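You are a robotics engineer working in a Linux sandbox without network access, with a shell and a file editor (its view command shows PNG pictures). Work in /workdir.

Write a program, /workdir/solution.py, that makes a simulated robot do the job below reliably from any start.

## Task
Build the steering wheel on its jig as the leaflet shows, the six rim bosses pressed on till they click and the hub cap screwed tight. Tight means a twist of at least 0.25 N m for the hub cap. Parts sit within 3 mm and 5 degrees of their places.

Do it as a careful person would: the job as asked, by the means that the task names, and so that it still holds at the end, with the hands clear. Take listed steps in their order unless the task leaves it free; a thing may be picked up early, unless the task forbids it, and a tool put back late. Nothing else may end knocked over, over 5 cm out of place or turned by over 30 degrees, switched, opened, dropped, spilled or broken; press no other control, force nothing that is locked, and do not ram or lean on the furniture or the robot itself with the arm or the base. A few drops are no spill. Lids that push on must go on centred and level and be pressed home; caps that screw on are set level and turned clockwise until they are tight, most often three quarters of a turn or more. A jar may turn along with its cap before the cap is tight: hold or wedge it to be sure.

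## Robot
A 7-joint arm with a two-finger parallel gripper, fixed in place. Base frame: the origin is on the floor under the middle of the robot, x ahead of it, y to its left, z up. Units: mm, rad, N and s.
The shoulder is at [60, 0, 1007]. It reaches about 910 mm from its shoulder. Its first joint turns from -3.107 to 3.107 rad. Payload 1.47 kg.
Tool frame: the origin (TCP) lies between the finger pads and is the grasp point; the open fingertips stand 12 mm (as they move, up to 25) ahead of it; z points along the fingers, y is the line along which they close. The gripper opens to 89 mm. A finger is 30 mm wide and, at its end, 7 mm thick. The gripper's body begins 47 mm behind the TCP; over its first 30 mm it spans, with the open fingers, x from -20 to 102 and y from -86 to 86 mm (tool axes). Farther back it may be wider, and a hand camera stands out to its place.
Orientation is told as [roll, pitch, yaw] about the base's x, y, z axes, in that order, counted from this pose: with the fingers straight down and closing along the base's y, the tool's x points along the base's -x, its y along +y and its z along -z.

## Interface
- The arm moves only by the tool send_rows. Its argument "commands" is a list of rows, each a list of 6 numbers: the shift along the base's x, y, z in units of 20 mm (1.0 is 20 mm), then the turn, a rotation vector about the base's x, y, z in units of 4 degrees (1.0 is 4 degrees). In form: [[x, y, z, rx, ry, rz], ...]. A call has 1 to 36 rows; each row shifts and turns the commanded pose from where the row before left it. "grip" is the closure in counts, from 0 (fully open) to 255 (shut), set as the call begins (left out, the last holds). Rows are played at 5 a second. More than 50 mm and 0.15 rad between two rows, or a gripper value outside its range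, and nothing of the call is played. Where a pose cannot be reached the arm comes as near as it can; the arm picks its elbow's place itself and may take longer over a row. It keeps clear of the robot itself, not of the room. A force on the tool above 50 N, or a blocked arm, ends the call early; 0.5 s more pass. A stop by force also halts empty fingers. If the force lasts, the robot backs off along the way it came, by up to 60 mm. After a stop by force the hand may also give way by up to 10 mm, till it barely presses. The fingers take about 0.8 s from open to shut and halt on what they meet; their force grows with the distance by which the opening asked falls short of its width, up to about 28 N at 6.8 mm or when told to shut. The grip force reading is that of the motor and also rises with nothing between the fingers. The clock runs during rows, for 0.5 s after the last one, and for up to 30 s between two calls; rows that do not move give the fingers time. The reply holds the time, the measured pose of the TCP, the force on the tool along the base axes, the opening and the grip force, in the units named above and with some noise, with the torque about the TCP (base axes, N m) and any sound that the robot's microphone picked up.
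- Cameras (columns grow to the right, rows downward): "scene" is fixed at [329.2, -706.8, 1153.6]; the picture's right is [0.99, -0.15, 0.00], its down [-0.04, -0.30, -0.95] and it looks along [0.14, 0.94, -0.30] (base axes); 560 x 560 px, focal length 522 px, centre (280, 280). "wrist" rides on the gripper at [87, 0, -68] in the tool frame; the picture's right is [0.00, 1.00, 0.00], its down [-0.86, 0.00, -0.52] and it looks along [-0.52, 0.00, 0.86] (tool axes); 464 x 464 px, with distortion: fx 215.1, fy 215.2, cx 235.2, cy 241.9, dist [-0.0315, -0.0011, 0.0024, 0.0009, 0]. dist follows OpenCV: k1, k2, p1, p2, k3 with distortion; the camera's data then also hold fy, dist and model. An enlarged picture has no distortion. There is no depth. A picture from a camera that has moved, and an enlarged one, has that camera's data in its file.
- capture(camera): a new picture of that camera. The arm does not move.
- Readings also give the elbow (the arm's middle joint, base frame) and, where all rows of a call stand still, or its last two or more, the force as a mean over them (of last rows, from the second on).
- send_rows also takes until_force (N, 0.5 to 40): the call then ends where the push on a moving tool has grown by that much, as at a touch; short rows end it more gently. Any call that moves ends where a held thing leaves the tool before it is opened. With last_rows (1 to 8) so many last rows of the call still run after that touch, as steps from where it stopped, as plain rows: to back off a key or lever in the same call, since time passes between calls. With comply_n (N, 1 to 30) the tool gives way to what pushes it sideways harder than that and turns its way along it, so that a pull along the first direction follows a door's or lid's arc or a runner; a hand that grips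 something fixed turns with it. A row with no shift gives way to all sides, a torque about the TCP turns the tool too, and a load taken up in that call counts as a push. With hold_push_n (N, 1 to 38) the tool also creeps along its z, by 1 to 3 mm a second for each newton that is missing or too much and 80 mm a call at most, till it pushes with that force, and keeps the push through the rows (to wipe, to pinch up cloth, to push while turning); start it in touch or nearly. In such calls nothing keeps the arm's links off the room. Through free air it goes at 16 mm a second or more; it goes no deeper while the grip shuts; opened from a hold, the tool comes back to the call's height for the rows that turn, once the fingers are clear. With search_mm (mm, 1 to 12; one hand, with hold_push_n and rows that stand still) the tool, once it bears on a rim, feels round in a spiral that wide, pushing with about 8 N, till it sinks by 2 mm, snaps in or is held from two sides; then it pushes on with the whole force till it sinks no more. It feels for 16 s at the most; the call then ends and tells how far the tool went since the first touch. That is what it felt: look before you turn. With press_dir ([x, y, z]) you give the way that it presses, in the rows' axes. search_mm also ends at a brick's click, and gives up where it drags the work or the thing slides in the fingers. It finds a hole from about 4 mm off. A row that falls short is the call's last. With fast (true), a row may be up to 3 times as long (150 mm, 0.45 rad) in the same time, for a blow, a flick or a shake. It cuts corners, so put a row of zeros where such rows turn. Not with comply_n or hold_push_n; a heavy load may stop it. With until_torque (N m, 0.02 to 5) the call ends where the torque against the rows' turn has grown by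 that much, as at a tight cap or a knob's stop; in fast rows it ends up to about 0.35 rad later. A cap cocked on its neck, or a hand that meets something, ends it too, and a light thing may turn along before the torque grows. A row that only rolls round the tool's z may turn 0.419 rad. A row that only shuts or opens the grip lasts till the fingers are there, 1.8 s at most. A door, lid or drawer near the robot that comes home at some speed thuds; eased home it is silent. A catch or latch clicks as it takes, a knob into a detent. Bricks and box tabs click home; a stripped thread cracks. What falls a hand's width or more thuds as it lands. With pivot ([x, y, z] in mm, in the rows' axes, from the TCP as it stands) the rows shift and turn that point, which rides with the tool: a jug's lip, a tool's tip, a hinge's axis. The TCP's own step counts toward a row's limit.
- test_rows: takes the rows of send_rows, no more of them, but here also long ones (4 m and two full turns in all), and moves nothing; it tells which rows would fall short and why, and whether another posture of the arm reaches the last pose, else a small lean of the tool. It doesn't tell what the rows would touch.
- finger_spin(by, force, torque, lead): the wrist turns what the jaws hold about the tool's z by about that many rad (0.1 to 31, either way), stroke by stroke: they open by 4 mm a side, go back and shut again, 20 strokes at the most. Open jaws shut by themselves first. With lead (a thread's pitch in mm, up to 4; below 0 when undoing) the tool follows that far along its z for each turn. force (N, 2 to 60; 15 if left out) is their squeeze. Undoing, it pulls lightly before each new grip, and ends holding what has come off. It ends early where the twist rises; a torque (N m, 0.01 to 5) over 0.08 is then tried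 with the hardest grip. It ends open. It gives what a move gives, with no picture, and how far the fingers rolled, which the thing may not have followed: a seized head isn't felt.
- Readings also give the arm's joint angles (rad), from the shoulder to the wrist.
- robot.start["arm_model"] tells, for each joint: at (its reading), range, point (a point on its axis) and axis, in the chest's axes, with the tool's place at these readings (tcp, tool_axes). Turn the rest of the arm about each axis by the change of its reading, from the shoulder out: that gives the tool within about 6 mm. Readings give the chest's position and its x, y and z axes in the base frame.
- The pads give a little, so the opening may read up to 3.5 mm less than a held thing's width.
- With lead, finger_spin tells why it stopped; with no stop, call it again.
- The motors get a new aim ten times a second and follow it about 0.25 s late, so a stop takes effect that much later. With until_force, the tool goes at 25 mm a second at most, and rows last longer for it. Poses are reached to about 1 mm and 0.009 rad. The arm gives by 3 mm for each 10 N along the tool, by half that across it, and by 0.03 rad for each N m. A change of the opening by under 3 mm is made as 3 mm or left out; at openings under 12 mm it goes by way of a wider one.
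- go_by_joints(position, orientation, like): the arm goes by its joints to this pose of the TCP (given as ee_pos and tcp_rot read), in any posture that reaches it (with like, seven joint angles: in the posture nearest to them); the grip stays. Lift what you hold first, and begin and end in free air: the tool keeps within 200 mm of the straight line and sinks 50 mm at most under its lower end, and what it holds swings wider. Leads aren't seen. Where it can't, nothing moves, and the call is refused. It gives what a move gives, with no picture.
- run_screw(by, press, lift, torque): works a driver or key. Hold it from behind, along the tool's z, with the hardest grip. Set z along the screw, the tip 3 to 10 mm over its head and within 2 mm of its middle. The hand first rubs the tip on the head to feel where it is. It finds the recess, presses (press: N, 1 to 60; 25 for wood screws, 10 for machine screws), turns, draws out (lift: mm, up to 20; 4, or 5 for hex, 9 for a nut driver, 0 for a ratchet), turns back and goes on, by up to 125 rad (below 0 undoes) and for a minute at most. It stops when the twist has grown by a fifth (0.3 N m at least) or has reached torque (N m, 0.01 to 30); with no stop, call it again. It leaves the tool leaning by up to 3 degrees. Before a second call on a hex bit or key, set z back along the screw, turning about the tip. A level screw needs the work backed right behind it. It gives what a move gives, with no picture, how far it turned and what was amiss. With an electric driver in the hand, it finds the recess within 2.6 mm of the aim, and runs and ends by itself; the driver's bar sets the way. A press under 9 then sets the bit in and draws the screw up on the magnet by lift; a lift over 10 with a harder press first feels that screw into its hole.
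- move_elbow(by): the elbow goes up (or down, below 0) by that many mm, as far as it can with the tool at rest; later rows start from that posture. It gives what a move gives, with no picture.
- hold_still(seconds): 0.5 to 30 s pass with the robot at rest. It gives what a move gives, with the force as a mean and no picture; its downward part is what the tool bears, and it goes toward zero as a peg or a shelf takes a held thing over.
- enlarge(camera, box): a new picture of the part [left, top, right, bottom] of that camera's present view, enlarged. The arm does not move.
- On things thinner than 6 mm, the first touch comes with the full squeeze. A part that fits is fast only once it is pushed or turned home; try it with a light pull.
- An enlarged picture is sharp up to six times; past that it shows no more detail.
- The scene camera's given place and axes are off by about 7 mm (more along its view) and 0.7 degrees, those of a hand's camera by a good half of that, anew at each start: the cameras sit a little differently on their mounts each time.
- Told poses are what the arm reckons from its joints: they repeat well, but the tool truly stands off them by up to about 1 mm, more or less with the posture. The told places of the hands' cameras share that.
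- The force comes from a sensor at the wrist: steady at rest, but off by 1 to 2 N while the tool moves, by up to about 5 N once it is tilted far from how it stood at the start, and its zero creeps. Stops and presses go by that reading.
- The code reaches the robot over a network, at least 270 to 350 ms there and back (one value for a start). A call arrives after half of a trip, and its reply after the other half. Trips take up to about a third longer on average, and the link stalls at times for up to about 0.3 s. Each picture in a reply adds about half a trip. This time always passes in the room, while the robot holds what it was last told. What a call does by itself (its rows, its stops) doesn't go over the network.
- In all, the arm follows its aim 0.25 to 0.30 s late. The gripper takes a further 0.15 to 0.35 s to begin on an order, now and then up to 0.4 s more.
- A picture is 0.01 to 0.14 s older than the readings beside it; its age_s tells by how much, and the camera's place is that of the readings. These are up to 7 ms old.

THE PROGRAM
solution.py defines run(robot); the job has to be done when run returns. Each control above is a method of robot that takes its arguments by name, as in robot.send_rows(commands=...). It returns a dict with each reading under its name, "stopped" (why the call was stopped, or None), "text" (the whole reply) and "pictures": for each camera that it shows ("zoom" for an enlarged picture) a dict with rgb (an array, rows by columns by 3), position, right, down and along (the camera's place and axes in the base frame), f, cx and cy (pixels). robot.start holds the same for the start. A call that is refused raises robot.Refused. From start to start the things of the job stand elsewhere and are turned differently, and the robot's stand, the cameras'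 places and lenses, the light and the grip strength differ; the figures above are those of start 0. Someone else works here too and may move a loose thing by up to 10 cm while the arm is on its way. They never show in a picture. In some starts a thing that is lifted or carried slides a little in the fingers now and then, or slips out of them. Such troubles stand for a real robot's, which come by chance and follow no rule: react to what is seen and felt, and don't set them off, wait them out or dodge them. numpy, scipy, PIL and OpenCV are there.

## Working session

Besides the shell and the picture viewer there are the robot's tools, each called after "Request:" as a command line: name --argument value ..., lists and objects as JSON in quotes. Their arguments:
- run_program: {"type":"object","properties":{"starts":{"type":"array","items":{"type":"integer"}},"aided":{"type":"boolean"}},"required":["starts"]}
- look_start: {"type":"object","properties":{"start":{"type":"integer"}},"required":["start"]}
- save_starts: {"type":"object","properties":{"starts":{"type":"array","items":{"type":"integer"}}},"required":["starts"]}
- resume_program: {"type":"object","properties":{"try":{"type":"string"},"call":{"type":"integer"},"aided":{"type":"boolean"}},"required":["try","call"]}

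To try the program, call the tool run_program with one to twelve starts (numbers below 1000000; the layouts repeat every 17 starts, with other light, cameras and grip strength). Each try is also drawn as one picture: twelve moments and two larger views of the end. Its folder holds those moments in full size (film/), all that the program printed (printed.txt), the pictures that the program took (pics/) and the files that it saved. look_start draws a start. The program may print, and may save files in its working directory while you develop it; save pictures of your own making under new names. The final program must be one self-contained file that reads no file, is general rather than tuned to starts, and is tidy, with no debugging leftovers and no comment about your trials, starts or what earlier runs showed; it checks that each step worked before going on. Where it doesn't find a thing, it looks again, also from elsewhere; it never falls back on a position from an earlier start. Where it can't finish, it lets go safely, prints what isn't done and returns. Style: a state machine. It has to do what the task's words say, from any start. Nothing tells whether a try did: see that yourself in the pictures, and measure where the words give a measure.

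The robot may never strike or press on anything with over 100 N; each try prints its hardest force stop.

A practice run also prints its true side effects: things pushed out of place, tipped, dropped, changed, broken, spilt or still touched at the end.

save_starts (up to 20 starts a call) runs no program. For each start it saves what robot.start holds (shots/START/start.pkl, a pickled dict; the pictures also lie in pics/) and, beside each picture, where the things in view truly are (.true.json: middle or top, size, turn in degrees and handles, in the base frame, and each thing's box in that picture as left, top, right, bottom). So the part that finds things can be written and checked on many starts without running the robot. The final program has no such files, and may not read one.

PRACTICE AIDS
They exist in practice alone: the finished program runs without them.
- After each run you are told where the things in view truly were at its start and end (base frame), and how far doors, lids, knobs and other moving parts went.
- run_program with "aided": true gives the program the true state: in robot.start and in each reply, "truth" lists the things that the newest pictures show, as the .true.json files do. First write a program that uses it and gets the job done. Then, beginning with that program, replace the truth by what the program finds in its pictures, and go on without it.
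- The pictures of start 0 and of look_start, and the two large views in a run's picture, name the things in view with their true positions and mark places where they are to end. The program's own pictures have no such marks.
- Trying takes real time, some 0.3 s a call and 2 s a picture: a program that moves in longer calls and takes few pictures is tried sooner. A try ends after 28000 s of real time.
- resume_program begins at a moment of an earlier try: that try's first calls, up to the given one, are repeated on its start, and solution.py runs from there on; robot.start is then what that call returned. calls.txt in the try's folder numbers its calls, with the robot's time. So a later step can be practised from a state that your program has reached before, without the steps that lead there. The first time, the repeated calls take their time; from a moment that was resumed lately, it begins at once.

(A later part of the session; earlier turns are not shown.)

```bash
cd /workdir/dev; sed -n 1,270p p7_machine.py
```

```text
# ---------------------------------------------------------------- the state machine

class State(Enum):
    FIND_JIG = auto()
    CALIBRATE = auto()
    SURVEY = auto()
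    SEEK = auto()
    CHOOSE = auto()
    DRAG = auto()
    LOOK = auto()
    GRIP = auto()
    CARRY = auto()
    PARK = auto()
    INSERT = auto()
    TIGHTEN = auto()
    CHECK = auto()
    PRESS = auto()
    INSPECT = auto()
    RECOVER = auto()
    GIVE_UP = auto()
    DONE = auto()


PINCH = Z * 17.0        # where the pads hold a part, in the tool frame
SLIDES = [pose((x, 0, z)) @ turned_about(PINCH, Y * turn)
          for turn in (0, 0.15, -0.15, 0.35, -0.35) for x, z in ((0, 0), (0, 6), (6, 0), (-6, 0))][1:]
STATIONS = ([(turn, 450, 310, 0.4) for turn in (0, 0.45, 0.9, -0.45, -0.9)]     # turn from the jig, radius, height, pitch
            + [(turn, 350, 260, 0.0) for turn in (-1.3, -0.8, 0, 0.8, 1.3)]
            + [(turn, 520, 260, 0.65) for turn in (0.9, 0.5, -0.5, -0.9)])
MOST_SETBACKS, MOST_DETOURS = 60, 20


class Builder:
    def __init__(self, robot):
        self.arm, self.bench = Arm(robot), Bench()
        self.calibrated = False
        self.part = self.grasp = self.held = self.seat = None   # the part in work; 'held' is its pose in the tool frame
        self.fetching = False                                   # it is only being brought to a better place
        self.stations, self.suspects, self.examined = [], [], []
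        self.thorough_surveys = 0                               # since a part was last found
        self.failed = None
        self.setbacks = self.retries = 0                        # in all, and with this grip
        self.misses = self.detours = 0                          # since a part last went home
        self.remarks = []

    def run(self, state=State.FIND_JIG):
        while state is not State.DONE:
            try:
                state = getattr(self, state.name.lower())()
            except Setback as setback:
                print(f"{state.name}: {setback}")
                if state is State.GIVE_UP:
                    break
                self.setbacks += 1
                self.failed, state = state, State.RECOVER if self.setbacks <= MOST_SETBACKS else State.GIVE_UP
        self.report()

    def report(self):
        for kind in KINDS:
            missing = len(self.bench.free_seats(kind))
            print(f"{kind.name}: " + (f"NOT DONE, {missing} of {len(kind.seats)} not fitted" if missing else "done"))
        for remark in self.remarks:
            print(remark)

    # ---- helpers

    @property
    def kind(self):
        return self.part.kind

    @property
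    def held_part(self):
        return Part(self.kind, self.arm.tool @ self.held)

    @property
    def holding(self):
        return self.held is not None and self.arm.opening > 0.5 * self.grasp.width

    def travel(self, tool, opening=None):
        """Goes there through free air. An elbow that has wandered off to one side is first put back."""
        arm, bench = self.arm, self.bench
        points = hand_points(round(max(arm.opening, opening or 0)))
        if self.held is not None:
            points = np.vstack([points, apply(self.held, self.kind.shape.hull)])
        if arm.askew:
            middle = from_station(azimuth_of(arm.aim[:3, 3]), 460, bench.clear_height + 170, np.clip(station_of(arm.aim)[3], -2, 2))
            arm.play(arm.rows_through(bench.route(arm.aim, middle, points), 46.0), middle)
            arm.swing_to(middle)
        arm.move(*bench.route(arm.aim, tool, points), opening=opening)

    def viewpoints(self, place, distance, turns, least_pitch):
        """Tool poses from which the camera looks at this place from several sides, as far as the arm reaches them."""
        for turn in turns:
            tools = [from_station(azimuth_of(place), radius_of(place), place[2], turn, pitch=pitch)
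                     @ pose(-apply(self.arm.mount, Z * distance)) for pitch in np.arange(least_pitch, 1.2, 0.2)]
            yield from islice((tool for tool in tools if reachable(tool) and self.bench.hand_room(tool, FULLY_OPEN) > 10), 1)

    def begin_survey(self, trouble=None):
        """Lists the places to look from. After trouble the survey starts there, and is thorough."""
        bench = self.bench
        self.stations = [from_station(azimuth_of(bench.jig[:3, 3]) + turn, radius, bench.level + height, pitch=pitch)
                         for turn, radius, height, pitch in STATIONS]
        self.examined = []
        if trouble is not None:
            self.thorough_surveys += 1
            self.stations.sort(key=lambda tool: length(tool[:3, 3] - trouble))
            self.stations[:0] = self.viewpoints(trouble * (1, 1, 0) + Z * bench.level, 330, (0.0, 0.8, -0.8), 0.3)
        return State.SURVEY

    def refit(self, view, part):
        """The part as the view shows it, shifted and turned on its level, and the support for that."""
        frame, support = locate([view], part.kind, [part.pose], pose(part.middle), LYING, self.bench.covers(but=part))
        if part.kind is BOSS:
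            frame = frame @ yawed(heading(inverse(frame) @ part.pose))
        return Part(part.kind, frame), support

    def measure(self, part):
        """The part as a new picture from close by shows it."""
        seen, support = self.refit(self.arm.look(padded(part.hull, 10)), part)
        if support < FAIR_FIT:
            raise Setback(f"the {part.kind.name} isn't where it was")
        return seen

    def scan(self, view):
        """Notes the parts that lie flat on the bench and aren't known yet; each is proved in an enlarged picture."""
        bench = self.bench
        found = [(score, Part(kind, frame)) for kind in KINDS if bench.unaccounted(kind)
                 for score, frame in kind.pattern.spot(view, bench.level, 0.65)]
        found = [part for _, part in sorted(found, key=lambda pair: -pair[0]) if bench.could_lie(part, view)]
        while found:
            rivals = [part for part in found if length(part.middle - found[0].middle) < 0.6 * found[0].kind.size]
            close = self.arm.look(padded(np.vstack([part.hull for part in rivals[:4]]), 10))
            best, support = None, 0.0
            for part in rivals[:4]:
                if support < GOOD_FIT:
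                    best, support = max((best, support), self.refit(close, part), key=lambda pair: pair[1])
            if support > (GOOD_FIT if self.thorough_surveys else FAIR_FIT + 0.05):
                bench.loose.append(best)
                bench.ground.append(best.hull)
            found = [part for part in found if part not in rivals and bench.could_lie(part, view)]

    def jig_as_seen(self, view, place, covers=()):
        """The jig's pose as this view shows it near that place."""
        bench = self.bench
        jig, support = refine([view], bench.wheel, bench.jig, pose(place), IN_PLACE, FINE[1:], covers)
        return jig if support > 0.35 else bench.jig

    def sits(self, view, seat, proud=0.0):
        """Whether the view shows a part on this seat."""
        bench, kind = self.bench, seat.kind
        expected = bench.on_seat(seat)
        jig = self.jig_as_seen(view, expected.middle, [(kind.shape, expected.pose, 0.0)] * (seat not in bench.filled))
        expected.pose = shifted(jig @ seat.pose, Z * proud)
        others = [(other.kind.shape, jig @ other.pose, 0.0) for other in bench.filled if other is not seat]
        frame, support = locate([view], kind, [expected.pose], pose(expected.middle), LYING, [(JIG, jig, 0.0), *others])
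        return support > FAIR_FIT and expected.apart(frame) < 2.5

    def sense_hold(self, view=None):
        """Measures anew how the part lies in the hand, and tells whether it was seen there."""
        if not self.holding:
            raise Setback(f"the {self.kind.name} has slipped out of the hand")
        view = view or self.arm.look(padded(self.held_part.hull, 10))
        holds = [self.held, self.grasp.squared(self.held)] + [slide @ self.held for slide in SLIDES]
        frame, support = locate([view], self.kind, [view.tool @ held for held in holds], view.tool @ pose(PINCH), IN_HAND)
        if support > FAIR_FIT:
            self.held = inverse(view.tool) @ frame
        return support > FAIR_FIT

    def lower(self, target, force):
        """Lowers the held part by feel, also past touches that it slides off; gives how far it stays short."""
        arm = self.arm
        for _ in range(4):
            before = arm.tool[2, 3]
            touched = arm.feel(shifted(target, -Z * 3), force, pace=1.5)["stopped"]
            gap = arm.tool[2, 3] - target[2, 3]
            if not touched or gap < 1 or before - arm.tool[2, 3] < 0.7:
                break
        return gap

    def let_go(self):
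        self.arm.grip(self.grasp.width + 14)
        self.part, self.held = self.held_part, None
        self.arm.move(self.arm.aim @ pose(-Z * 12), self.arm.aim @ pose(-Z * HOVER))

    def note_fitted(self):
        """Takes the seat as filled; a finished step of the leaflet is looked over."""
        self.bench.set_filled(self.bench.filled + [self.seat])
        self.misses = self.detours = 0
        return State.CHOOSE if self.bench.free_seats(self.seat.kind) else State.INSPECT

    # ---- states

    def find_jig(self):
        """Finds the jig in the fixed camera's picture, or else by looking round, and then from above."""
        arm, bench = self.arm, self.bench
        scene = View(arm.call("capture", camera="scene")["pictures"]["scene"])
        rough = [frame for _, frame in JIG_PATTERN.spot(scene, BENCH_GUESS)[:1]]
        azimuths = [azimuth_of(frame[:3, 3]) for frame in rough]
        for azimuth in azimuths + [azimuth_of(arm.tool[:3, 3]) + turn for turn in (0, 0.6, -0.6, 1.2, -1.2)]:
            arm.swing_to(from_station(azimuth, 400, BENCH_GUESS + 300, pitch=0.3))
            found = JIG_PATTERN.spot(arm.look(), BENCH_GUESS, 0.7)
            if found:
                bench.jig = found[0][1]
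                for _, leaflet in LEAFLET_PATTERN.spot(scene, BENCH_GUESS)[:len(rough)]:
                    bench.leaflet = shifted(leaflet, (bench.jig - rough[0])[:3, 3])
                return State.CALIBRATE
        print("The jig is not to be seen.")
        return State.GIVE_UP

    def calibrate(self):
        """Fits the jig and the camera's true place to views from all sides; a light touch gives the height."""
        arm, bench = self.arm, self.bench
        views = []
        for twist in (2.4, 1.2, 0.0, -1.2, -2.4):
            self.travel(pointing_down(bench.jig[:3, 3] + Z * 140, twist) @ pose(X * 15), FULLY_OPEN)
            views.append(arm.look(apply(bench.jig, JIG.hull)))

        def adjust(height_spread, reaches):
            jig, correction = bench.jig, arm.correction
            sights = [Sight(view, JIG, lambda x, told=view.told: inverse(told @ correction @ pose(x[4:7], x[7:]))
                            @ jig @ pose(x[:3], Z * x[3]), [view.hand]) for view in views]
            x = fit(sights, (15, 15, height_spread, 0.1, 6, 6, 6, 0.012, 0.012, 0.012), reaches)
            bench.jig, arm.correction = jig @ pose(x[:3], Z * x[3]), correction @ pose(x[4:7], x[7:])
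            for view in views:
                view.camera = view.told @ arm.correction
            return min(sight.support(x) for sight in sights)

        adjust(10, (14, 10, 7, 5, 3))
        if adjust(10, FINE) < POOR_FIT:
            raise Setback("the jig doesn't match its pictures")
        spot = min(apply(bench.jig, ring(100, PLATE_TOP, 6, SIXTH / 2)), key=radius_of)
        touch = pointing_down(spot + Z * fingertip(0), 0.0)
        self.travel(shifted(touch, Z * 60), 0)
        arm.move(shifted(touch, Z * 25))
        if not arm.feel(shifted(touch, -Z * 25), 5, pace=2.5)["stopped"]:
            raise Setback("the jig's plate wasn't felt")
        bench.jig = shifted(bench.jig, Z * (arm.tool[2, 3] - touch[2, 3]))
        adjust(1e-3, COARSE)
        if adjust(1e-3, FINE) < FAIR_FIT:
            raise Setback("the jig's height doesn't match its pictures")
        bench.ground.append(apply(bench.jig, JIG.hull))
        self.travel(from_station(azimuth_of(bench.jig[:3, 3]), 420, bench.level + 300, pitch=0.85), FULLY_OPEN)
        for _, leaflet in LEAFLET_PATTERN.spot(arm.look(), bench.level, 0.6)[:1]:
            bench.leaflet = leaflet
        self.calibrated = True
        return self.begin_survey()

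    def survey(self):
        """Looks over the bench from one place after another, till all parts are accounted for."""
        bench = self.bench
        if self.stations and any(map(bench.unaccounted, KINDS)):
            self.travel(self.stations.pop(0), FULLY_OPEN)
            view = self.arm.look()
            self.scan(view)
            self.suspects = [(kind, place) for kind in KINDS if self.thorough_surveys and bench.unaccounted(kind)
                             for place in bench.suspects(view, kind)]
            return State.SEEK if self.suspects else State.SURVEY
        if bench.due() is None or any(part.kind is bench.due() for part in bench.loose):
            self.thorough_surveys = 0
            return State.CHOOSE
        if self.thorough_surveys < 2:
            return self.begin_survey(bench.jig[:3, 3])
        print(f"No further {bench.due().name} is to be found.")
        return State.GIVE_UP

    def seek(self):
        """Looks from several sides at a place where a missing part may lie in any pose."""
        bench = self.bench
```

```bash
cd /workdir/dev; sed -n 271,520p p7_machine.py
```

```text
        if not self.suspects:
            return State.SURVEY
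        kind, place = self.suspects.pop(0)
        if (not bench.unaccounted(kind) or any(length(part.middle - place) < 0.6 * part.kind.size for part in bench.loose)
                or any(other is kind and length(spot - place) < 15 for other, spot in self.examined)):
            return State.SEEK
        self.examined.append((kind, place))
        views = []
        for tool in self.viewpoints(place, 120 + kind.size, (-2.0, 0.0, 2.0), 0.0):
            self.travel(tool, FULLY_OPEN)
            views.append(self.arm.look(padded(place[None], 1.3 * kind.size + 25)))
        if len(views) < 2:
            return State.SEEK
        part, support = bench.find_anyhow(views, kind, place)
        if support > POOR_FIT and length((part.middle - place)[:2]) > 15 + kind.size / 2:
            self.suspects.insert(0, (kind, part.middle))
            return State.SEEK
        if support < FAIR_FIT + 0.05:
            return State.SEEK
        self.part, self.seat = part, bench.seat_under(part)
        if self.seat and kind is not CAP:
            self.thorough_surveys = 0
            return State.PRESS if kind is BOSS else self.note_fitted()
        bench.loose.append(part)
        return State.SEEK

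    def choose(self):
        """Picks the next part and its grasp: one that can be fitted at once, or else one to be brought nearer."""
        bench, kind = self.bench, self.bench.due()
        if kind is None:
            return State.DONE
        if self.detours > MOST_DETOURS:
            print(f"No {kind.name} can be brought to where it can be taken properly.")
            return State.GIVE_UP
        parts = [part for part in bench.loose if part.kind is kind]
        if not parts:
            return self.begin_survey(bench.jig[:3, 3])
        blocking = [part for part in bench.loose if bench.in_the_way(part)]
        for candidates, self.fetching in (([p for p in blocking if p in parts], False), (blocking, True),
                                          (parts, False), (parts, True)):
            plan = bench.fetching_grasp if self.fetching else bench.fitting_grasp
            grasp = min(filter(None, map(plan, candidates)), key=lambda grasp: grasp.cost, default=None)
            if grasp:
                self.part, self.grasp, self.retries = grasp.part, grasp, 0
                return State.LOOK
        self.part = min(parts, key=lambda part: radius_of(part.middle))
        return State.DRAG

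    def drag(self):
        """Slides a part that can't be gripped where it lies over the bench, with the closed fingertips."""
        arm, bench, part = self.arm, self.bench, self.part
        stroke = bench.stroke_for(part)
        self.detours += 1
        if stroke is None:
            print(f"The {self.kind.name} can't be gripped where it lies.")
            return State.GIVE_UP
        tool, shift = stroke
        self.travel(shifted(tool, Z * 40), 0)
        before = part.pose
        part.pose = self.measure(part).pose
        tool = shifted(tool, part.middle - apply(before, self.kind.middle))
        if part.apart(before) > 4:
            return State.CHOOSE
        arm.move(tool, pace=5, until_force=6)
        arm.move(shifted(tool, shift), pace=5, until_force=12)
        arm.back_off(Z * 40)
        bench.forget_near(part.middle + shift)
        return self.begin_survey(part.middle + shift)

    def look(self):
        """Measures the chosen part from close by."""
        bench, grasp, part = self.bench, self.grasp, self.part
        self.travel(grasp.hover, FULLY_OPEN)
        seen = self.measure(part)
        change = seen.apart(part.pose)
        grasp.tool = seen.pose @ inverse(part.pose) @ grasp.tool
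        part.pose = seen.pose
        fits = change < 8 and reachable(grasp.tool, 2) and bench.hand_room(grasp.tool, grasp.opening, part) > 1.5
        return State.GRIP if fits else State.CHOOSE

    def grip(self):
        """Goes down round the part by feel, if it still lies there, closes and lifts."""
        arm, grasp, part, name = self.arm, self.grasp, self.part, self.kind.name
        arm.move(grasp.tool @ pose(-Z * 30), opening=grasp.opening, pace=14)
        seen, support = self.refit(arm.look(padded(part.hull, 10)), part)
        if support < POOR_FIT or length(seen.middle - part.middle) > 4:
            raise Setback(f"the {name} has been moved")
        if arm.feel(grasp.tool, 6)["stopped"] and length((arm.tool - grasp.tool)[:3, 3]) > 2.5:
            raise Setback(f"the fingers met something on their way to the {name}")
        held = inverse(arm.tool) @ part.pose
        arm.grip(0)
        if abs(arm.opening - grasp.width) > 4:
            raise Setback(f"the fingers closed to {arm.opening:.0f} mm, which is not on the {name}")
        self.held = held
        self.bench.loose.remove(part)
        self.seat = self.bench.seat_under(part)
        if self.seat and self.kind is CAP:
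            return State.TIGHTEN
        arm.move(shifted(arm.aim, Z * 8), shifted(arm.aim, Z * 32), pace=12)
        return State.CARRY

    def carry(self):
        """Checks the hold and takes the part to above its seat."""
        bench = self.bench
        if not self.sense_hold() or self.fetching:
            return State.PARK
        self.seat = bench.seat_for(self.kind, self.held, self.grasp.width)
        if self.seat is None:
            return State.PARK
        goal = bench.on_seat(self.seat).pose
        self.travel(shifted(goal, Z * (bench.clear_height - goal[2, 3])) @ inverse(self.held))
        return State.INSERT

    def park(self):
        """Sets the held part down on a free place; one that was overturned is left to tip upright."""
        arm, bench, kind = self.arm, self.bench, self.kind
        self.detours += 1
        freed, rest = bench.parking_place(self.held_part, self.held, round(self.grasp.width + 14))
        self.travel(shifted(freed, Z * 32) @ inverse(self.held))
        self.sense_hold()
        target = freed @ inverse(self.held)
        floor = bench.level + 3 - apply(target, hand_points(round(arm.opening)))[:, 2].min()
        arm.move(shifted(target, Z * 28), until_force=8)
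        self.lower(shifted(target, Z * max(floor, 0)), 6)
        self.let_go()
        arm.grip(FULLY_OPEN)
        self.part = Part(kind, rest)
        if off_upright(freed) > 0.3:
            return self.begin_survey(self.part.middle)
        bench.loose.append(self.measure(self.part))
        return State.CHOOSE

    def insert(self):
        """Lines the part up with its seat, as seen in one picture with it, and lowers it by feel."""
        arm, kind, seated = self.arm, self.kind, self.bench.on_seat(self.seat)
        arm.heard = ""
        aside = (*polar(0.8 * (self.misses > 1), 2.4 * self.misses), 0)
        for count in range(4):
            view = arm.look(padded(np.vstack([self.held_part.hull, seated.hull]), max(40 - kind.size / 2, 10)))
            before = self.held_part
            if not self.sense_hold(view):
                raise Setback(f"the {kind.name} isn't seen in the hand")
            if self.held_part.apart(before.pose) > 4:
                raise Setback(f"the {kind.name} has slid in the hand")
            jig = self.jig_as_seen(view, seated.middle, [(kind.shape, self.held_part.pose, 1.5)])
            above = shifted(jig @ self.seat.pose, Z * (kind.entry + 4) + aside)
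            if kind.round:
                above = above @ yawed(heading(inverse(above) @ self.held_part.pose))
            miss = self.held_part.apart(above, (1, 1, 0.4))
            target = above @ inverse(self.held)
            arm.move(target, pace=5, until_force=8)
            if count and miss < 1.5:
                break
        gap = self.lower(shifted(target, -Z * (kind.entry + 4 - kind.proud)), 10)
        if not self.holding or gap > 2.5:
            self.misses += 1
            raise Setback(f"the {kind.name} stays {gap:.1f} mm over its seat")
        if kind is CAP:
            return State.TIGHTEN
        self.let_go()
        return State.CHECK

    def tighten(self):
        """Screws the cap on till the twist stops the wrist."""
        arm = self.arm
        for _ in range(4):
            stopped = arm.call("finger_spin", by=31.0, force=28, torque=0.4, lead=1.75)["stopped"]
            if stopped:
                break
        arm.aim = arm.tool
        self.let_go()
        arm.move(pointing_down(arm.aim[:3, 3], 0.0))
        if "torque" not in str(stopped):
            raise Setback(f"the cap didn't come tight: {stopped}")
        return State.CHECK

    def check(self):
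        """Proves in a picture that the part sits on its seat."""
        arm, kind = self.arm, self.kind
        unpressed = kind is BOSS and "snap" not in arm.heard
        arm.grip(FULLY_OPEN)
        if not self.sits(arm.look(padded(self.bench.on_seat(self.seat).hull, 20)), self.seat, kind.proud * unpressed):
            raise Setback(f"the {kind.name} isn't seen on its seat")
        return State.PRESS if unpressed else self.note_fitted()

    def press(self):
        """Presses the boss home with the closed fingertips."""
        arm, boss = self.arm, self.bench.on_seat(self.seat)
        top = boss.middle * (1, 1, 0) + Z * (boss.hull[:, 2].max() + fingertip(0))
        touch = pointing_down(top, station_of(arm.aim)[3])
        self.travel(shifted(touch, Z * 30), 0)
        arm.heard = ""
        for _ in range(3):
            arm.move(shifted(touch, Z * 10), pace=10)
            arm.feel(shifted(touch, -Z * 4), 4, pace=2)
            arm.push_down(44, lambda: "snap" in arm.heard)
            arm.back_off(Z * 30)
            if "snap" in arm.heard:
                break
        else:
            self.remarks.append(f"NOT SURE: no click was heard from rim boss {self.seat.index + 1}")
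        return self.note_fitted()

    def inspect(self):
        """Looks over the parts of a finished step, from further sides where one isn't seen on its seat."""
        bench, kind = self.bench, self.seat.kind
        doubtful = [seat for seat in bench.filled if seat.kind is kind]
        for tool in self.viewpoints(bench.jig[:3, 3] + Z * 30, 280, (0.0, 1.5, -1.5), 0.1):
            if doubtful:
                self.travel(tool, FULLY_OPEN)
                doubtful = [seat for seat in doubtful if not self.sits(self.arm.look(padded(bench.on_seat(seat).hull, 25)), seat)]
        if doubtful:
            self.part = bench.on_seat(doubtful[0])
            bench.set_filled([seat for seat in bench.filled if seat not in doubtful])
            raise Setback(f"a {kind.name} is no longer seen on its seat")
        return State.CHOOSE

    def recover(self):
        """Lifts clear, then tries again with a part that is still held, or looks anew where things went wrong."""
        arm, bench = self.arm, self.bench
        if not self.calibrated:
            arm.back_off(Z * 80)
            return State.FIND_JIG
        if self.holding:
            arm.back_off(Z * max(bench.clear_height - self.held_part.hull[:, 2].min(), 5))
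            self.retries += 1
            return State.CARRY if self.retries < 3 else State.PARK if self.retries < 6 else State.GIVE_UP
        if self.held is not None:
            self.part, self.held = self.held_part, None
        arm.grip(max(arm.opening + 10, self.grasp.opening if self.grasp else 0))
        arm.back_off(-arm.tool[:3, 2] * 40)
        if self.failed in (State.SURVEY, State.SEEK):
            return self.failed
        if self.part is None:
            return State.CHOOSE
        bench.forget_near(self.part.middle)
        return self.begin_survey(self.part.middle)

    def give_up(self):
        """Sets down what is held and takes the hand away."""
        arm = self.arm
        if self.holding:
            arm.feel(shifted(arm.aim, Z * (self.bench.level - self.held_part.hull[:, 2].min() - 5)), 5)
        arm.grip(arm.opening + 14)
        arm.back_off(-arm.tool[:3, 2] * 80)
        return State.DONE


def run(robot):
    Builder(robot).run()
```

```bash
cd /workdir; grep -v "^   fit" runs/025_start5/log.txt | head -90 | cut -c1-200; grep -n "fit" runs/025_start5/log.txt | head -40 | cut -c1-170
```

```text
== choose real 962 
== look real 962 rim boss at [522.03 228.93 745.97] r516 fetch True lean 0 twist -1.20 open 34 site [-0.   0.   6.5]
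   #571 t901 send_ 6 {} p[471.6 204.6 969.9] F[0.1 0.  0.5] Mz-0.01 op88.8 q[ 0.1 -0.   0.3  2.1  0.   1.1  0.7] az0.5 
   #572 t903 go_by 0 {} p[471.8 204.8 970. ] F[0.3 0.4 0.4] Mz-0.01 op88.8 q[ 0.1 -0.   0.3  2.1  0.   1.1  0.7] az0.5 
   #573 t905 send_ 6 {'grip': 1} p[522.5 229.  839.9] F[0.2 0.5 0.3] Mz-0.01 op88.8 q[ 0.2  0.3  0.3  2.  -0.1  0.8  1.3] az0.5 
== grip real 967 
   #575 t907 send_ 3 {'grip': 158} p[522.1 228.2 800.2] F[0.2 0.4 0.3] Mz0.0 op33.9 q[ 0.2  0.4  0.3  2.  -0.2  0.7  1.3] az0.5 
   #577 t910 send_ 8 {'until_force': 6} p[521.9 228.5 770.9] F[0.1 0.3 0.2] Mz0.0 op33.9 q[ 0.2  0.5  0.2  2.1 -0.2  0.6  1.3] az0.5 
   #578 t911 send_ 1 {'grip': 254} p[522.  228.5 771.1] F[0.2 0.3 0.8] Mz0.0 op26.9 q[ 0.2  0.5  0.2  2.1 -0.2  0.6  1.3] az0.5 
   #579 t913 send_ 4 {} p[522.6 228.3 803.5] F[ 0.1  0.3 -0.2] Mz-0.01 op26.9 q[ 0.2  0.4  0.3  2.  -0.2  0.7  1.3] az0.5 
== carry real 978 
== park real 979 
   #581 t916 send_ 6 {} p[465.4 111.3 802.3] F[ 0.3  0.3 -0.3] Mz0.0 op26.9 q[ 0.1  0.1  0.2  2.4 -0.1  0.6  1. ] az0.3 
   #583 t917 send_ 1 {'until_force': 8} p[465.4 111.5 797.7] F[0.1 0.3 0.1] Mz0.0 op26.9 q[ 0.1  0.1  0.2  2.4 -0.1  0.6  1. ] az0.3 
   #584 t922 send_ 21 {'until_force': 6} p[466.  111.8 771. ] F[-0.3  0.3  0.9] Mz-0.01 op26.9 q[ 0.1  0.2  0.2  2.4 -0.1  0.5  1.1] az0.3 stopped in row 21: TOUCH
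   gap 1.0
   #585 t924 send_ 1 {'grip': 138} p[466.  111.8 771. ] F[0.1 0.5 0.3] Mz-0.01 op41.3 q[ 0.1  0.2  0.2  2.4 -0.1  0.5  1.1] az0.3 
   #586 t925 send_ 3 {} p[465.8 111.9 841.8] F[-0.2  0.5  0.7] Mz-0.02 op41.3 q[ 0.1  0.   0.2  2.4 -0.   0.7  1. ] az0.3 
   #587 t927 send_ 1 {'grip': 1} p[466.3 111.6 841.3] F[0.  0.3 0.4] Mz-0.01 op88.8 q[ 0.1  0.   0.2  2.4 -0.   0.7  1. ] az0.3 
== survey real 993 
   #588 t930 send_ 10 {'grip': 1} p[482.1 115.4 969.7] F[-1.   0.   0.5] Mz-0.02 op88.8 q[ 0.2 -0.3  0.1  2.4  0.   0.7 -0. ] az0.3 
== survey real 996 
== choose real 996 
== look real 996 rim boss at [465.02 112.1  745.97] r420 fetch True lean 32 twist -1.57 open 43 site [-2.49 -9.35  1.36]
   #591 t935 send_ 16 {'grip': 1} p[476.5  71.8 831.4] F[-0.1 -0.2  0.3] Mz-0.03 op88.8 q[-0.1  0.2  0.   2.2  0.6  1.   0.8] az-0.1 
== grip real 1000 
   #593 t937 send_ 3 {'grip': 132} p[470.4  92.3 796.7] F[-0.1 -0.3  0.2] Mz-0.02 op43.2 q[-0.1  0.3  0.1  2.3  0.7  0.9  0.8] az-0.1 
   #595 t940 send_ 8 {'until_force': 6} p[466.2 107.6 771.5] F[ 0.1 -0.3  0.3] Mz-0.01 op43.2 q[-0.1  0.3  0.1  2.3  0.7  0.8  0.7] az-0.0 
   #596 t942 send_ 1 {'grip': 254} p[466.4 107.4 771.7] F[-0.4 -0.4  0.4] Mz-0.04 op26.9 q[-0.1  0.3  0.1  2.3  0.7  0.8  0.7] az-0.0 
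   #597 t944 send_ 4 {} p[466.6 107.3 803.4] F[ 0.1 -0.2 -0.2] Mz0.0 op26.9 q[-0.1  0.2  0.1  2.3  0.7  0.9  0.8] az-0.0 
== carry real 1008 
== park real 1008 
   #599 t951 send_ 30 {} p[451.3  65.5 797. ] F[-0.2 -0.4  0. ] Mz-0.05 op26.9 q[ 0.   0.7 -0.3  1.9  0.8  1.6 -2.8] az-0.3 
   #601 t953 send_ 1 {'until_force': 8} p[451.1  66.3 792.7] F[-0.2 -0.5  0.3] Mz-0.08 op26.9 q[ 0.   0.7 -0.3  1.9  0.8  1.6 -2.8] az-0.3 
   #602 t957 send_ 19 {'until_force': 6} p[451.4  66.2 764.4] F[-0.5 -0.3  0.9] Mz-0.1 op26.9 q[-0.   0.7 -0.3  1.9  0.9  1.6 -2.9] az-0.3 
   gap -2.9
   #603 t959 send_ 1 {'grip': 138} p[451.4  66.1 764.4] F[-0.5 -0.6  0.8] Mz-0.1 op40.8 q[-0.   0.7 -0.3  1.9  0.9  1.6 -2.9] az-0.3 
   #604 t960 send_ 3 {} p[480.1  10.5 795.3] F[-0.5 -0.8  0.7] Mz-0.11 op40.8 q[-0.1  0.8 -0.3  1.7  0.8  1.8 -2.8] az-0.3 
   #605 t962 send_ 1 {'grip': 1} p[479.9  10.7 795.2] F[-0.5 -0.7  0.6] Mz-0.11 op88.3 q[-0.1  0.8 -0.3  1.7  0.8  1.8 -2.8] az-0.3 
== survey real 1028 
   #606 t966 send_ 17 {'grip': 1} p[456.7  92.7 970.1] F[-0.9 -0.1  0.4] Mz-0.02 op88.3 q[-0.2 -0.5  0.4  2.5  0.3  0.7 -0.2] az0.2 
== survey real 1033 
== choose real 1033 
== look real 1033 rim boss at [436.3  109.96 745.97] r392 fetch True lean 32 twist -1.59 open 43 site [-2.47 -9.36  1.37]
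   #609 t972 send_ 16 {'grip': 1} p[448.3  70.8 830.5] F[-0.4 -0.2  0. ] Mz-0.03 op88.3 q[-0.5  0.1  0.5  2.4  0.6  1.   0.8] az-0.1 
== grip real 1037 
   #611 t974 send_ 3 {'grip': 132} p[441.7  89.3 796.4] F[-0.1 -0.4  0.2] Mz-0.03 op42.4 q[-0.5  0.2  0.5  2.4  0.6  0.8  0.8] az-0.1 
   #613 t977 send_ 8 {'until_force': 6} p[436.7 104.7 772. ] F[-0.2 -0.2  0.2] Mz-0.04 op42.4 q[-0.5  0.3  0.5  2.4  0.6  0.7  0.8] az-0.1 
   #614 t979 send_ 1 {'grip': 254} p[436.8 104.5 772.2] F[-0.2 -0.4  0.5] Mz-0.04 op25.9 q[-0.5  0.3  0.5  2.4  0.6  0.7  0.8] az-0.1 
   #615 t981 send_ 4 {} p[437.  104.6 803.3] F[-0.1 -0.2 -0.1] Mz-0.02 op25.9 q[-0.5  0.2  0.5  2.4  0.6  0.8  0.8] az-0.1 
== carry real 1045 
== park real 1046 
   #617 t988 send_ 30 {} p[418.8  72.1 796.9] F[-0.3 -0.7  0. ] Mz-0.07 op25.9 q[-0.   0.6 -0.3  2.1  0.8  1.6 -2.8] az-0.3 
   #619 t990 send_ 1 {'until_force': 8} p[418.7  72.2 792.9] F[-0.4 -0.7 -0.1] Mz-0.09 op25.9 q[-0.   0.6 -0.3  2.1  0.8  1.6 -2.8] az-0.3 
   #620 t995 send_ 20 {'until_force': 6} p[418.3  72.2 765.3] F[-0.4 -0.5  0.1] Mz-0.07 op25.9 q[-0.   0.7 -0.3  2.   0.9  1.5 -2.9] az-0.3 
   gap -2.0
   #621 t996 send_ 1 {'grip': 138} p[418.2  72.1 765.4] F[-0.5 -0.7  0.7] Mz-0.1 op41.3 q[-0.   0.7 -0.3  2.   0.9  1.5 -2.9] az-0.3 
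   #622 t997 send_ 3 {} p[446.7  16.8 795.6] F[-0.4 -0.6  0.5] Mz-0.09 op41.3 q[-0.1  0.7 -0.3  1.9  0.8  1.7 -2.9] az-0.4 
   #623 t999 send_ 1 {'grip': 1} p[447.4  16.3 795.6] F[-0.3 -0.5  0.5] Mz-0.07 op88.8 q[-0.1  0.7 -0.3  1.9  0.8  1.7 -2.8] az-0.4 
== survey real 1070 
   #624 t1003 send_ 17 {'grip': 1} p[423.8  99.1 970.8] F[-1.1 -0.3  0.1] Mz0.0 op88.8 q[-0.3 -0.6  0.5  2.6  0.4  0.8 -0.3] az0.3 
== survey real 1074 
== choose real 1074 
== look real 1075 rim boss at [395.96 107.1  745.97] r353 fetch True lean 32 twist -1.62 open 43 site [-2.43 -9.37  1.37]
   #627 t1008 send_ 16 {'grip': 1} p[409.1  67.4 830.4] F[-0.3 -0.4  0.3] Mz-0.04 op88.8 q[-0.7  0.   0.6  2.5  0.6  1.   0.8] az-0.2 
== grip real 1078 
   #629 t1011 send_ 3 {'grip': 132} p[402.2  86.9 796.9] F[-0.3 -0.2  0.4] Mz-0.04 op42.9 q[-0.7  0.1  0.7  2.5  0.6  0.8  0.8] az-0.1 
   #631 t1014 send_ 8 {'until_force': 6} p[397.1 102.1 771.2] F[-0.1 -0.3  0.3] Mz-0.02 op42.9 q[-0.6  0.2  0.7  2.5  0.7  0.7  0.8] az-0.1 
   #632 t1016 send_ 1 {'grip': 254} p[397.1 102.  771.3] F[-0.3 -0.4  0.2] Mz-0.02 op26.9 q[-0.6  0.2  0.7  2.5  0.7  0.7  0.8] az-0.1 
   #633 t1018 send_ 4 {} p[398.  101.8 803.3] F[-0.2 -0.2 -0.5] Mz-0.03 op26.9 q[-0.7  0.1  0.7  2.5  0.7  0.8  0.8] az-0.1 
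== carry real 1086 
== park real 1087 
   #635 t1025 send_ 30 {} p[392.8  50.  797.4] F[-0.5 -0.8  0.1] Mz-0.12 op26.9 q[ 0.1  0.6 -0.4  2.1  0.8  1.6 -2.9] az-0.3 
   #637 t1027 send_ 1 {'until_force': 8} p[392.7  50.  792.7] F[-0.5 -0.8  0. ] Mz-0.12 op26.9 q[ 0.1  0.6 -0.4  2.1  0.8  1.6 -2.9] az-0.3 
   #638 t1031 send_ 19 {'until_force': 6} p[392.9  50.5 764.1] F[-0.4 -0.5  0.3] Mz-0.08 op26.9 q[ 0.1  0.7 -0.4  2.1  0.9  1.6 -3. ] az-0.3 
   gap -3.2
   #639 t1033 send_ 1 {'grip': 138} p[393.   50.5 764.1] F[-0.5 -0.7  0.6] Mz-0.1 op40.8 q[ 0.1  0.7 -0.4  2.1  0.9  1.6 -3. ] az-0.3 
   #640 t1034 send_ 3 {} p[421.4  -6.3 794.3] F[-0.4 -0.5  0.6] Mz-0.09 op40.8 q[-0.   0.7 -0.4  1.9  0.8  1.7 -2.9] az-0.4 
   #641 t1036 send_ 1 {'grip': 1} p[421.4  -6.  794.2] F[-0.7 -0.6  0.5] Mz-0.13 op88.8 q[-0.   0.7 -0.4  1.9  0.8  1.7 -2.9] az-0.4 
== survey real 1106 
   #642 t1040 send_ 17 {'grip': 1} p[398.4  76.8 970.1] F[-1.  -0.2  0.5] Mz-0.01 op88.8 q[-0.3 -0.7  0.5  2.7  0.4  0.9 -0.3] az0.2 
== survey real 1110 
   #644 t1043 send_ 8 {'grip': 1} p[391.6  87.3 969.8] F[-0.7 -0.3  0.3] Mz-0.03 op88.8 q[-0.  -0.6  0.1  2.6  0.4  1.  -1.1] az0.1 
== seek real 1113 
   #647 t1050 send_ 23 {'grip': 1} p[380.4  85.4 807.9] F[0.  0.2 0.3] Mz-0.02 op88.8 q[-0.9 -0.3  1.2  2.7  0.6  0.6  1.6] az0.3 
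   #649 t1054 send_ 17 {'grip': 1} p[361.   65.2 807.3] F[-0.1  0.1  0.3] Mz0.01 op88.8 q[-0.4 -0.3  0.7  2.8  0.3  0.6 -0.2] az0.2 
   #651 t1059 send_ 17 {'grip': 1} p[387.6  55.2 808.3] F[-0.1  0.2  0.4] Mz0.0 op88.8 q[-0.2 -0.2  0.3  2.7  0.1  0.6 -2.1] az0.2 
SEEK  boss 0.90 up 0.0 z 13 rjig 239
== seek real 1134 
== survey real 1134 
6:   fit284 boss sup 0.98 n113 try0/1 d[-0.02 -0.09  0.  ] r[-0.   -0.   -0.01] at[522.01 228.84 751.97] h153 up-1.000
9:   fit285 boss sup 0.96 n119 try0/1 d[-0.18  0.15  0.  ] r[ 0.    0.   -0.01] at[521.83 228.98 751.97] h153 up-1.000
14:   fit286 boss sup 1.00 n91 try0/1 d[ 0.21  1.19 -0.85] r[-0.19  0.45 -0.01] at[522.26 227.31 784.89] h153 up-1.000
17:   fit287 boss sup 1.00 n92 try0/1 d[ 0.06  0.04 -0.04] r[ 0.18  0.17 -0.  ] at[465.   110.22 784.01] h153 up-1.000
26:   fit288 boss sup 0.95 n106 try2/3 d[ 0.66 -0.8   0.  ] r[-180.     -0.01    0.  ] at[465.02 112.1  751.97] h0 up-1.000
31:   fit289 boss sup 1.00 n137 try0/1 d[-0.1 -0.9  0. ] r[ 0.  0. -0.] at[464.92 111.2  751.97] h-0 up-1.000
34:   fit290 boss sup 1.00 n138 try0/1 d[-0.2  -0.05  0.  ] r[ 0.  0. -0.] at[464.71 111.15 751.97] h-0 up-1.000
39:   fit291 boss sup 1.00 n101 try0/1 d[ 0.2   0.54 -0.76] r[0.05 0.02 0.2 ] at[465.09 109.93 783.88] h-0 up-1.000
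42:   fit292 boss sup 1.00 n101 try0/1 d[ 0.07 -0.16  0.1 ] r[-0.1  -0.02 -0.04] at[442.22  83.04 795.82] h-150 up0.107
51:   fit293 boss sup 0.99 n104 try2/3 d[ 0.48 -0.16  0.  ] r[-180.      0.01    0.  ] at[436.3  109.96 751.97] h-0 up-1.000
56:   fit294 boss sup 0.99 n137 try0/1 d[-0.54 -1.62 -0.  ] r[-0.  0.  0.] at[435.77 108.34 751.97] h0 up-1.000
59:   fit295 boss sup 0.99 n138 try0/1 d[-0.03 -0.01  0.  ] r[-0.  0.  0.] at[435.73 108.33 751.97] h0 up-1.000
64:   fit296 boss sup 0.98 n95 try0/1 d[ 0.18  0.87 -0.67] r[-0.14  0.03  0.39] at[435.46 107.27 783.55] h-0 up-1.000
67:   fit297 boss sup 1.00 n97 try0/1 d[-0.07 -0.1   0.02] r[-0.06 -0.04 -0.03] at[409.73  89.54 795.63] h-151 up0.114
76:   fit298 boss sup 0.98 n106 try2/3 d[ 0.64 -0.33  0.  ] r[-180.    0.    0.] at[395.96 107.1  751.97] h-0 up-1.000
81:   fit299 boss sup 0.99 n137 try0/1 d[-0.46 -1.7  -0.  ] r[-0.  0.  0.] at[395.5  105.4  751.97] h0 up-1.000
84:   fit300 boss sup 1.00 n139 try0/1 d[-0.2   0.44  0.  ] r[ 0.  0. -0.] at[395.3  105.84 751.97] h-0 up-1.000
89:   fit301 boss sup 0.98 n101 try0/1 d[ 0.37  0.48 -0.88] r[ 0.29 -0.44  0.12] at[396.25 104.02 784.22] h-0 up-1.000
92:   fit302 boss sup 0.98 n101 try0/1 d[ 0.21 -0.17  0.1 ] r[-0.93 -0.54  0.14] at[384.02  67.21 796.99] h-152 up0.097
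103:   fit303 boss sup 0.37 n137 try1/4 d[ 4.58 -0.91  0.  ] r[-0. -0. -0.] at[379.17  65.31 739.97] h-0 up1.000
108:   fit304 boss sup 0.88 n138 try0/3 d[ 0.33 -0.08 -3.1 ] r[ 1.23  0.63 -1.67] at[380.27  66.44 752.54] h26 up0.010
109:   fit305 boss sup 0.89 n137 try1/3 d[-0.08 -0.53 -1.16] r[-9.48 -4.68  3.05] at[380.2   66.39 752.53] h-154 up0.010
110:   fit306 boss sup 0.70 n106 try1/3 d[ 1.41 -1.8  -2.33] r[-11.8   -5.63  -4.53] at[376.39  74.17 753.33] h-153 up-0.092
111:   fit307 boss sup 0.72 n106 try1/3 d[ 1.23 -1.95 -0.7 ] r[-3.34 -1.7  -0.3 ] at[376.38  74.16 753.28] h26 up-0.091
112:   fit308 boss sup 0.42 n100 try0/4 d[-0.    0.05  0.14] r[2.05 1.46 0.28] at[380.32  67.81 751.55] h-138 up0.576
113:   fit309 boss sup 0.71 n105 try2/4 d[ 2.13 -1.56 -1.88] r[-23.82 -11.29  -4.13] at[376.4   74.17 753.3 ] h-152 up-0.092
114:   fit310 boss sup 0.45 n131 try1/4 d[ 1.91 -0.1   1.46] r[ 2.76 -5.85  5.69] at[379.85  67.62 750.36] h-118 up0.744
115:   fit311 boss sup 0.45 n124 try3/4 d[ 0.03 -0.79  0.9 ] r[-132.63   35.98  -99.9 ] at[379.8   67.08 750.2 ] h-16 up0.731
116:   fit312 boss sup 0.41 n132 try3/4 d[-0.05 -0.14  0.67] r[-134.29   63.36  -82.28] at[379.74  67.58 749.5 ] h157 up0.800
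117:   fit313 boss sup 0.43 n134 try1/4 d[ 0.64 -0.51  1.85] r[-10.47  -5.16  -3.78] at[379.9   67.84 750.12] h-112 up0.794
118:   fit314 boss sup 0.43 n135 try1/4 d[ 0.66 -1.59 -0.88] r[-21.38 -11.27   0.04] at[379.1   68.14 749.35] h2 up0.912
119:   fit315 boss sup 0.42 n139 try2/4 d[-0.59  0.97 -4.87] r[21.09 15.51 17.68] at[374.34  77.96 748.68] h20 up0.359
120:   fit316 boss sup 0.49 n102 try3/4 d[ 1.4  -2.31 -5.25] r[168.55   7.79 -62.24] at[379.43  66.5  755.55] h-4 up-0.848
121:   fit317 boss sup 0.43 n114 try3/4 d[ 0.75 -2.47 -5.41] r[-125.23    0.4    93.39] at[380.6   67.05 755.17] h-4 up-0.813
122:   fit318 boss sup 0.44 n133 try2/4 d[ 1.01 -1.75 -1.56] r[  5.09 -36.22  20.13] at[379.49  67.25 749.03] h12 up0.853
123:   fit319 boss sup 0.43 n100 try0/4 d[ 1.32 -0.36 -0.48] r[-0.51 -2.23  2.23] at[378.95  67.27 751.03] h2 up0.700
124:   fit320 boss sup 0.44 n134 try1/4 d[-0.32 -1.84 -0.77] r[-15.56  11.61 -15.61] at[380.    67.83 750.26] h-3 up0.780
125:   fit321 boss sup 0.48 n102 try3/4 d[ 1.34 -2.23 -5.16] r[-172.71   -2.76  -44.42] at[379.34  66.59 755.65] h11 up-0.850
126:   fit322 boss sup 0.72 n105 try2/4 d[ 1.83 -3.06 -2.97] r[ 5.6  -0.66 27.07] at[376.4   74.16 753.29] h27 up-0.091
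127:   fit323 boss sup 0.70 n108 try1/3 d[ 1.83 -3.03 -2.95] r[  3.66   3.65 -17.17] at[376.35  74.16 753.29] h33 up-0.089
```

```bash
cd /workdir; cat dev/p9_debug.py; cat dev/ck.py; cat /tmp/x_stop4.py; ls runs
```

```text
# ================================================================ DEVELOPMENT HOOKS
import sys as _sys, time as _time, pickle as _pickle, traceback as _tb
np.set_printoptions(suppress=True, precision=2, linewidth=200)
_N = {"call": 0, "fit": 0, "t0": _time.time(), "clock": 0, "state": ""}
_call0, _refine0, _fit0 = Arm.call, refine, fit
_LAST = {}
_print0 = print


def print(*a, **k):
    s = " ".join(map(str, a))
    with open("log.txt", "a") as f:
        f.write(s + "\n")
    if not s.startswith(("   ", "==")):
        _print0(f"{_N['call']} " + s.replace("; the commanded pose is now the measured one", "").replace("a move fell short: ", "")[:130])


def _call(self, name, **k):
    r = _call0(self, name, **k)
    _N["call"] += 1
    _N["clock"] = r.get("clock", _N["clock"])
    if name not in ("enlarge", "capture"):
        opts = {a: b for a, b in k.items() if a not in ("commands", "like", "orientation", "position")}
        extra = [l for l in r["text"].split("\n") if not l.startswith(("chest", "elbow", "joint", "clock", "ee_pos", "tcp_rot", "wrist_force", "moment", "opening", "finger_force", "mean force"))]
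        print(f"   #{_N['call']} t{_N['clock']:.0f} {name[:5]} {len(k.get('commands', []))} {opts} p{np.array(r['ee_pos'])} F{np.array(r['wrist_force'])} Mz{r['moment'][2]} op{r['opening']} q{np.round(r['joint angles'], 1)} az{azimuth_of(apply(self.tool, -Z * 247)):.1f} {' | '.join(extra)[:400].replace('the force on the tool changed by as much as was asked; the commanded pose now lies on the row', 'TOUCH').replace("'s line, as far along as the tool got", "")}")
    return r


def _fit(sights, spread, reaches, start=None):
    x = _fit0(sights, spread, reaches, start)
    _LAST["s"], _LAST["x"] = sights, x
    if len(x) > 6:
        print("   calib", np.round(x, 4).tolist(), [round(s.support(x), 2) for s in sights])
    return x


def _draw(name, f, sup, x, sights, note=""):
    _N["fit"] += 1
    print(f"   fit{_N['fit']} {name} sup {sup:.2f} n{len(sights[0].points)} {note} at{f[:3, 3]} h{np.degrees(heading(f)):.0f} up{f[2, 2]:.3f}")
    ims = []
    for s in sights:
        im = np.clip((s.view.rgb / 255.0) ** 0.75 * 255, 0, 255).astype(np.uint8)
        if len(s.points):
            px, m = s.place(x)[0], abs(s.misses(x))
            for p, t, e, sc in zip(px, s.trust, m, s.scale):
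                cv2.circle(im, tuple(np.round(p * 16).astype(int).tolist()), 12, (0, 255, 0) if t > 0 and e < max(0.6, 1 / sc) else (255, 0, 255), -1, cv2.LINE_AA, 4)
        cv2.putText(im, f"{_N['fit']} {_N['state']} {sup:.2f}", (4, 16), 0, 0.55, (255, 255, 0), 2)
        ims.append(im)
    cv2.imwrite(f"fit{_N['fit']:04d}.jpg", np.hstack(ims)[..., ::-1])


def _refine(views, shape, frame, about, spread, reaches, covers):
    f, sup = _refine0(views, shape, frame, about, spread, reaches, covers)
    x = _LAST["x"]
    if any(k.shape is shape for k in KINDS):
        _LAST.setdefault("tries", []).append((f, sup, x, _LAST["s"]))
    else:
        _draw("wheel", f, sup, x, _LAST["s"], f"d{x[:3]} r{np.degrees(x[3:])}")
    return f, sup


_locate0 = locate


def locate(views, kind, guesses, about, spread, covers=()):
    _LAST["tries"] = []
    f, sup = _locate0(views, kind, guesses, about, spread, covers)
    i = next(i for i, t in enumerate(_LAST["tries"]) if t[0] is f)
    d = inverse(about) @ f @ inverse(guesses[0]) @ about
    _draw(kind.name.split()[-1], f, sup, *_LAST["tries"][i][2:], f"try{i}/{len(_LAST['tries'])} d{d[:3, 3]} r{np.degrees(turn_between(np.eye(4), d))}")
    return f, sup


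_move0 = Arm.move


def _move(self, *a, **k):
    _move0(self, *a, **k)


Arm.call, refine, fit, Arm.move = _call, _refine, _fit, _move


class _P(_pickle.Pickler):
    def persistent_id(self, o):
        if isinstance(o, Kind):
            return ("kind", KINDS.index(o))
        if o is _LAST.get("robot"):
            return ("robot", 0)
        if isinstance(o, type) and o.__name__ in ("Part", "Grasp", "Seat", "Bench", "Arm", "View", "Shape", "Site"):
            return ("class", o.__name__)
        if isinstance(o, State):
            return ("state", o.name)

    def reducer_override(self, o):
        if type(o).__name__ in ("Part", "Grasp", "Seat", "Bench", "Arm", "View", "Shape", "Site"):
            return object.__new__, (type(o),), o.__dict__
        return NotImplemented


class _U(_pickle.Unpickler):
    def persistent_load(self, p):
        return {"kind": lambda: KINDS[p[1]], "robot": lambda: _LAST["robot"], "class": lambda: globals()[p[1]], "state": lambda: State[p[1]]}[p[0]]()


def _save(self, name):
    import gzip
    _LAST["robot"] = self.arm.robot
    lens = self.arm.lens
    lens.rgb, lens.smooth = np.zeros_like(lens.rgb), None
    lens.__dict__.pop("classes", None)
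    with gzip.open(f"ck{_N['call']:04d}_{name}.pk", "wb", 1) as f:
        _P(f).dump((self.__dict__, _N["call"], _N["fit"]))


def _resume(robot, path):
    import gzip
    _LAST["robot"] = robot
    b = Builder.__new__(Builder)
    try:
        b.__init__(type("R", (), {"start": _pickle.load(open("/workdir/shots/0/start.pkl", "rb"))}))
    except Exception:
        _tb.print_exc(file=_sys.stdout)
    d, _N["call"], _N["fit"] = _U(gzip.open(path)).load()
    for key in ("arm", "bench"):
        for a, v in getattr(b, key).__dict__.items():
            d[key].__dict__.setdefault(a, v)
    b.__dict__.update(d)
    return b, State[path.split("_")[-1][:-3].upper()]


def _wrap_state(name):
    inner = getattr(Builder, name)

    def outer(self):
        _N["state"] = name
        g = self.grasp
        info = ""
        if name == "look":
            info = f"{g.part.kind.name} at {g.part.middle} r{radius_of(g.part.middle):.0f} fetch {self.fetching} lean {np.degrees(lean(g.tool)):.0f} twist {station_of(g.tool)[3]:.2f} open {g.opening} site {apply(inverse(g.part.pose) @ g.tool, Z * fingertip(g.site.width))}"
        if name == "insert":
            info = f"seat {self.seat.index} twist {station_of(self.arm.tool)[3]:.2f}"
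        if name in ("choose", "grip", "carry", "insert", "press", "tighten", "park", "recover", "check", "inspect"):
            _save(self, name)
        print(f"== {name} real {_time.time() - _N['t0']:.0f} {info}")
        try:
            return inner(self)
        except Setback:
            raise
        except Exception:
            _tb.print_exc(file=_sys.stdout)
            raise
    setattr(Builder, name, outer)


for _s in State:
    if _s is not State.DONE:
        _wrap_state(_s.name.lower())


_lower0, _find0 = Builder.lower, Bench.find_anyhow


def _lower(self, *a):
    gap = _lower0(self, *a)
    print(f"   gap {gap:.1f}")
    return gap


def _find(self, views, kind, place):
    import gzip
    for v in views:
        v.__dict__.pop("classes", None)
    sm = [v.smooth for v in views]
    for v in views:
        v.smooth = None
    with gzip.open(f"seek{_N['call']:04d}.pk", "wb", 1) as f:
        _P(f).dump((self, views, kind, place))
    for v, s in zip(views, sm):
        v.smooth = s
    part, support = _find0(self, views, kind, place)
    print("   " * int(support < 0.45 or (part.pose[2, 2] > 0.99 and part.middle[2] - self.level < 15)) + f"SEEK {kind.name[-5:]} {support:.2f}", "" if part is None else f"up {part.pose[2, 2]:.1f} z {part.middle[2] - self.level:.0f} rjig {length((part.middle - self.jig[:3, 3])[:2]):.0f}")
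    return part, support


Builder.lower, Bench.find_anyhow = _lower, _find
import sys, glob, os
os.chdir('/tmp')
exec(open('/workdir/solution.py').read())
def load(pattern):
    f = sorted(glob.glob('/workdir/runs/' + pattern))[-1]
    import gzip
    _LAST["robot"] = None
    d = _U(gzip.open(f)).load()
    if not isinstance(d[0], dict):
        for v in d[1]:
            v.smooth = cv2.GaussianBlur(v.rgb.astype(np.float32), (0, 0), 0.9)
        return d
    b = Builder.__new__(Builder); b.__dict__.update(d[0]); return b
print = _print0
_nf9 = Builder.note_fitted
_N["left"] = 4
def _nf(self):
    s = _nf9(self)
    _N["left"] -= 1
    return s if _N["left"] > 0 else State.DONE
Builder.note_fitted = _nf
002_start0
003_start0
004_start0
005_start0
006_start0
007_start0
008_start0
009_start0
010_start0
011_start0
012_start0
013_start0
014_start0
015_start0
016_start1
016_start2
016_start3
016_start4
017_start1
017_start2
017_start3
017_start4
017_start5
017_start6
017_start7
017_start8
018_start2
019_start2
020_start2
021_start10
021_start11
021_start12
021_start13
021_start14
021_start15
021_start16
021_start9
022_start10
023_start10
024_start0
024_start1
024_start2
024_start3
024_start4
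024_start5
025_start5
```

```bash
cd /workdir; grep -n "boss" runs/024_start5/log.txt | grep -E "at\[ ?8[0-9][0-9]" | cut -c1-200; echo; for d in runs/021_start* runs/024_start*; do echo $d; awk '/^== seek/{s=1} /^== (survey|choose|look|grip|carry|insert)/{s=0} !s && /fit.* boss .*up-/' $d/log.txt | cut -c1-150 | head -5; done
```

```text
39:   fit21 boss sup 0.86 n36 try3/4 d[2.68 0.12 0.  ] r[180.    -0.19   0.  ] at[822.02 141.95 751.97] h-0 up-1.000

runs/021_start10
runs/021_start11
runs/021_start12
runs/021_start13
runs/021_start14
runs/021_start15
runs/021_start16
runs/021_start9
runs/024_start0
runs/024_start1
runs/024_start2
runs/024_start3
runs/024_start4
runs/024_start5
   fit21 boss sup 0.86 n36 try3/4 d[2.68 0.12 0.  ] r[180.    -0.19   0.  ] at[822.02 141.95 751.97] h-0 up-1.000
   fit216 boss sup 1.00 n106 try2/3 d[0.16 1.08 0.  ] r[180.    -0.02  -0.  ] at[521.87 229.03 751.97] h-0 up-1.000
   fit238 boss sup 1.00 n115 try2/3 d[1.07 2.36 0.  ] r[-180.    0.    0.] at[520.27 229.58 751.97] h-0 up-1.000
   fit252 boss sup 1.00 n115 try2/3 d[0.5  1.74 0.  ] r[-180.      0.01    0.  ] at[520.53 229.45 751.97] h-0 up-1.000
   fit263 boss sup 1.00 n113 try0/1 d[ 1.45 -0.73  0.  ] r[ 0.    0.   -0.01] at[521.98 228.72 751.97] h-27 up-1.000
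```

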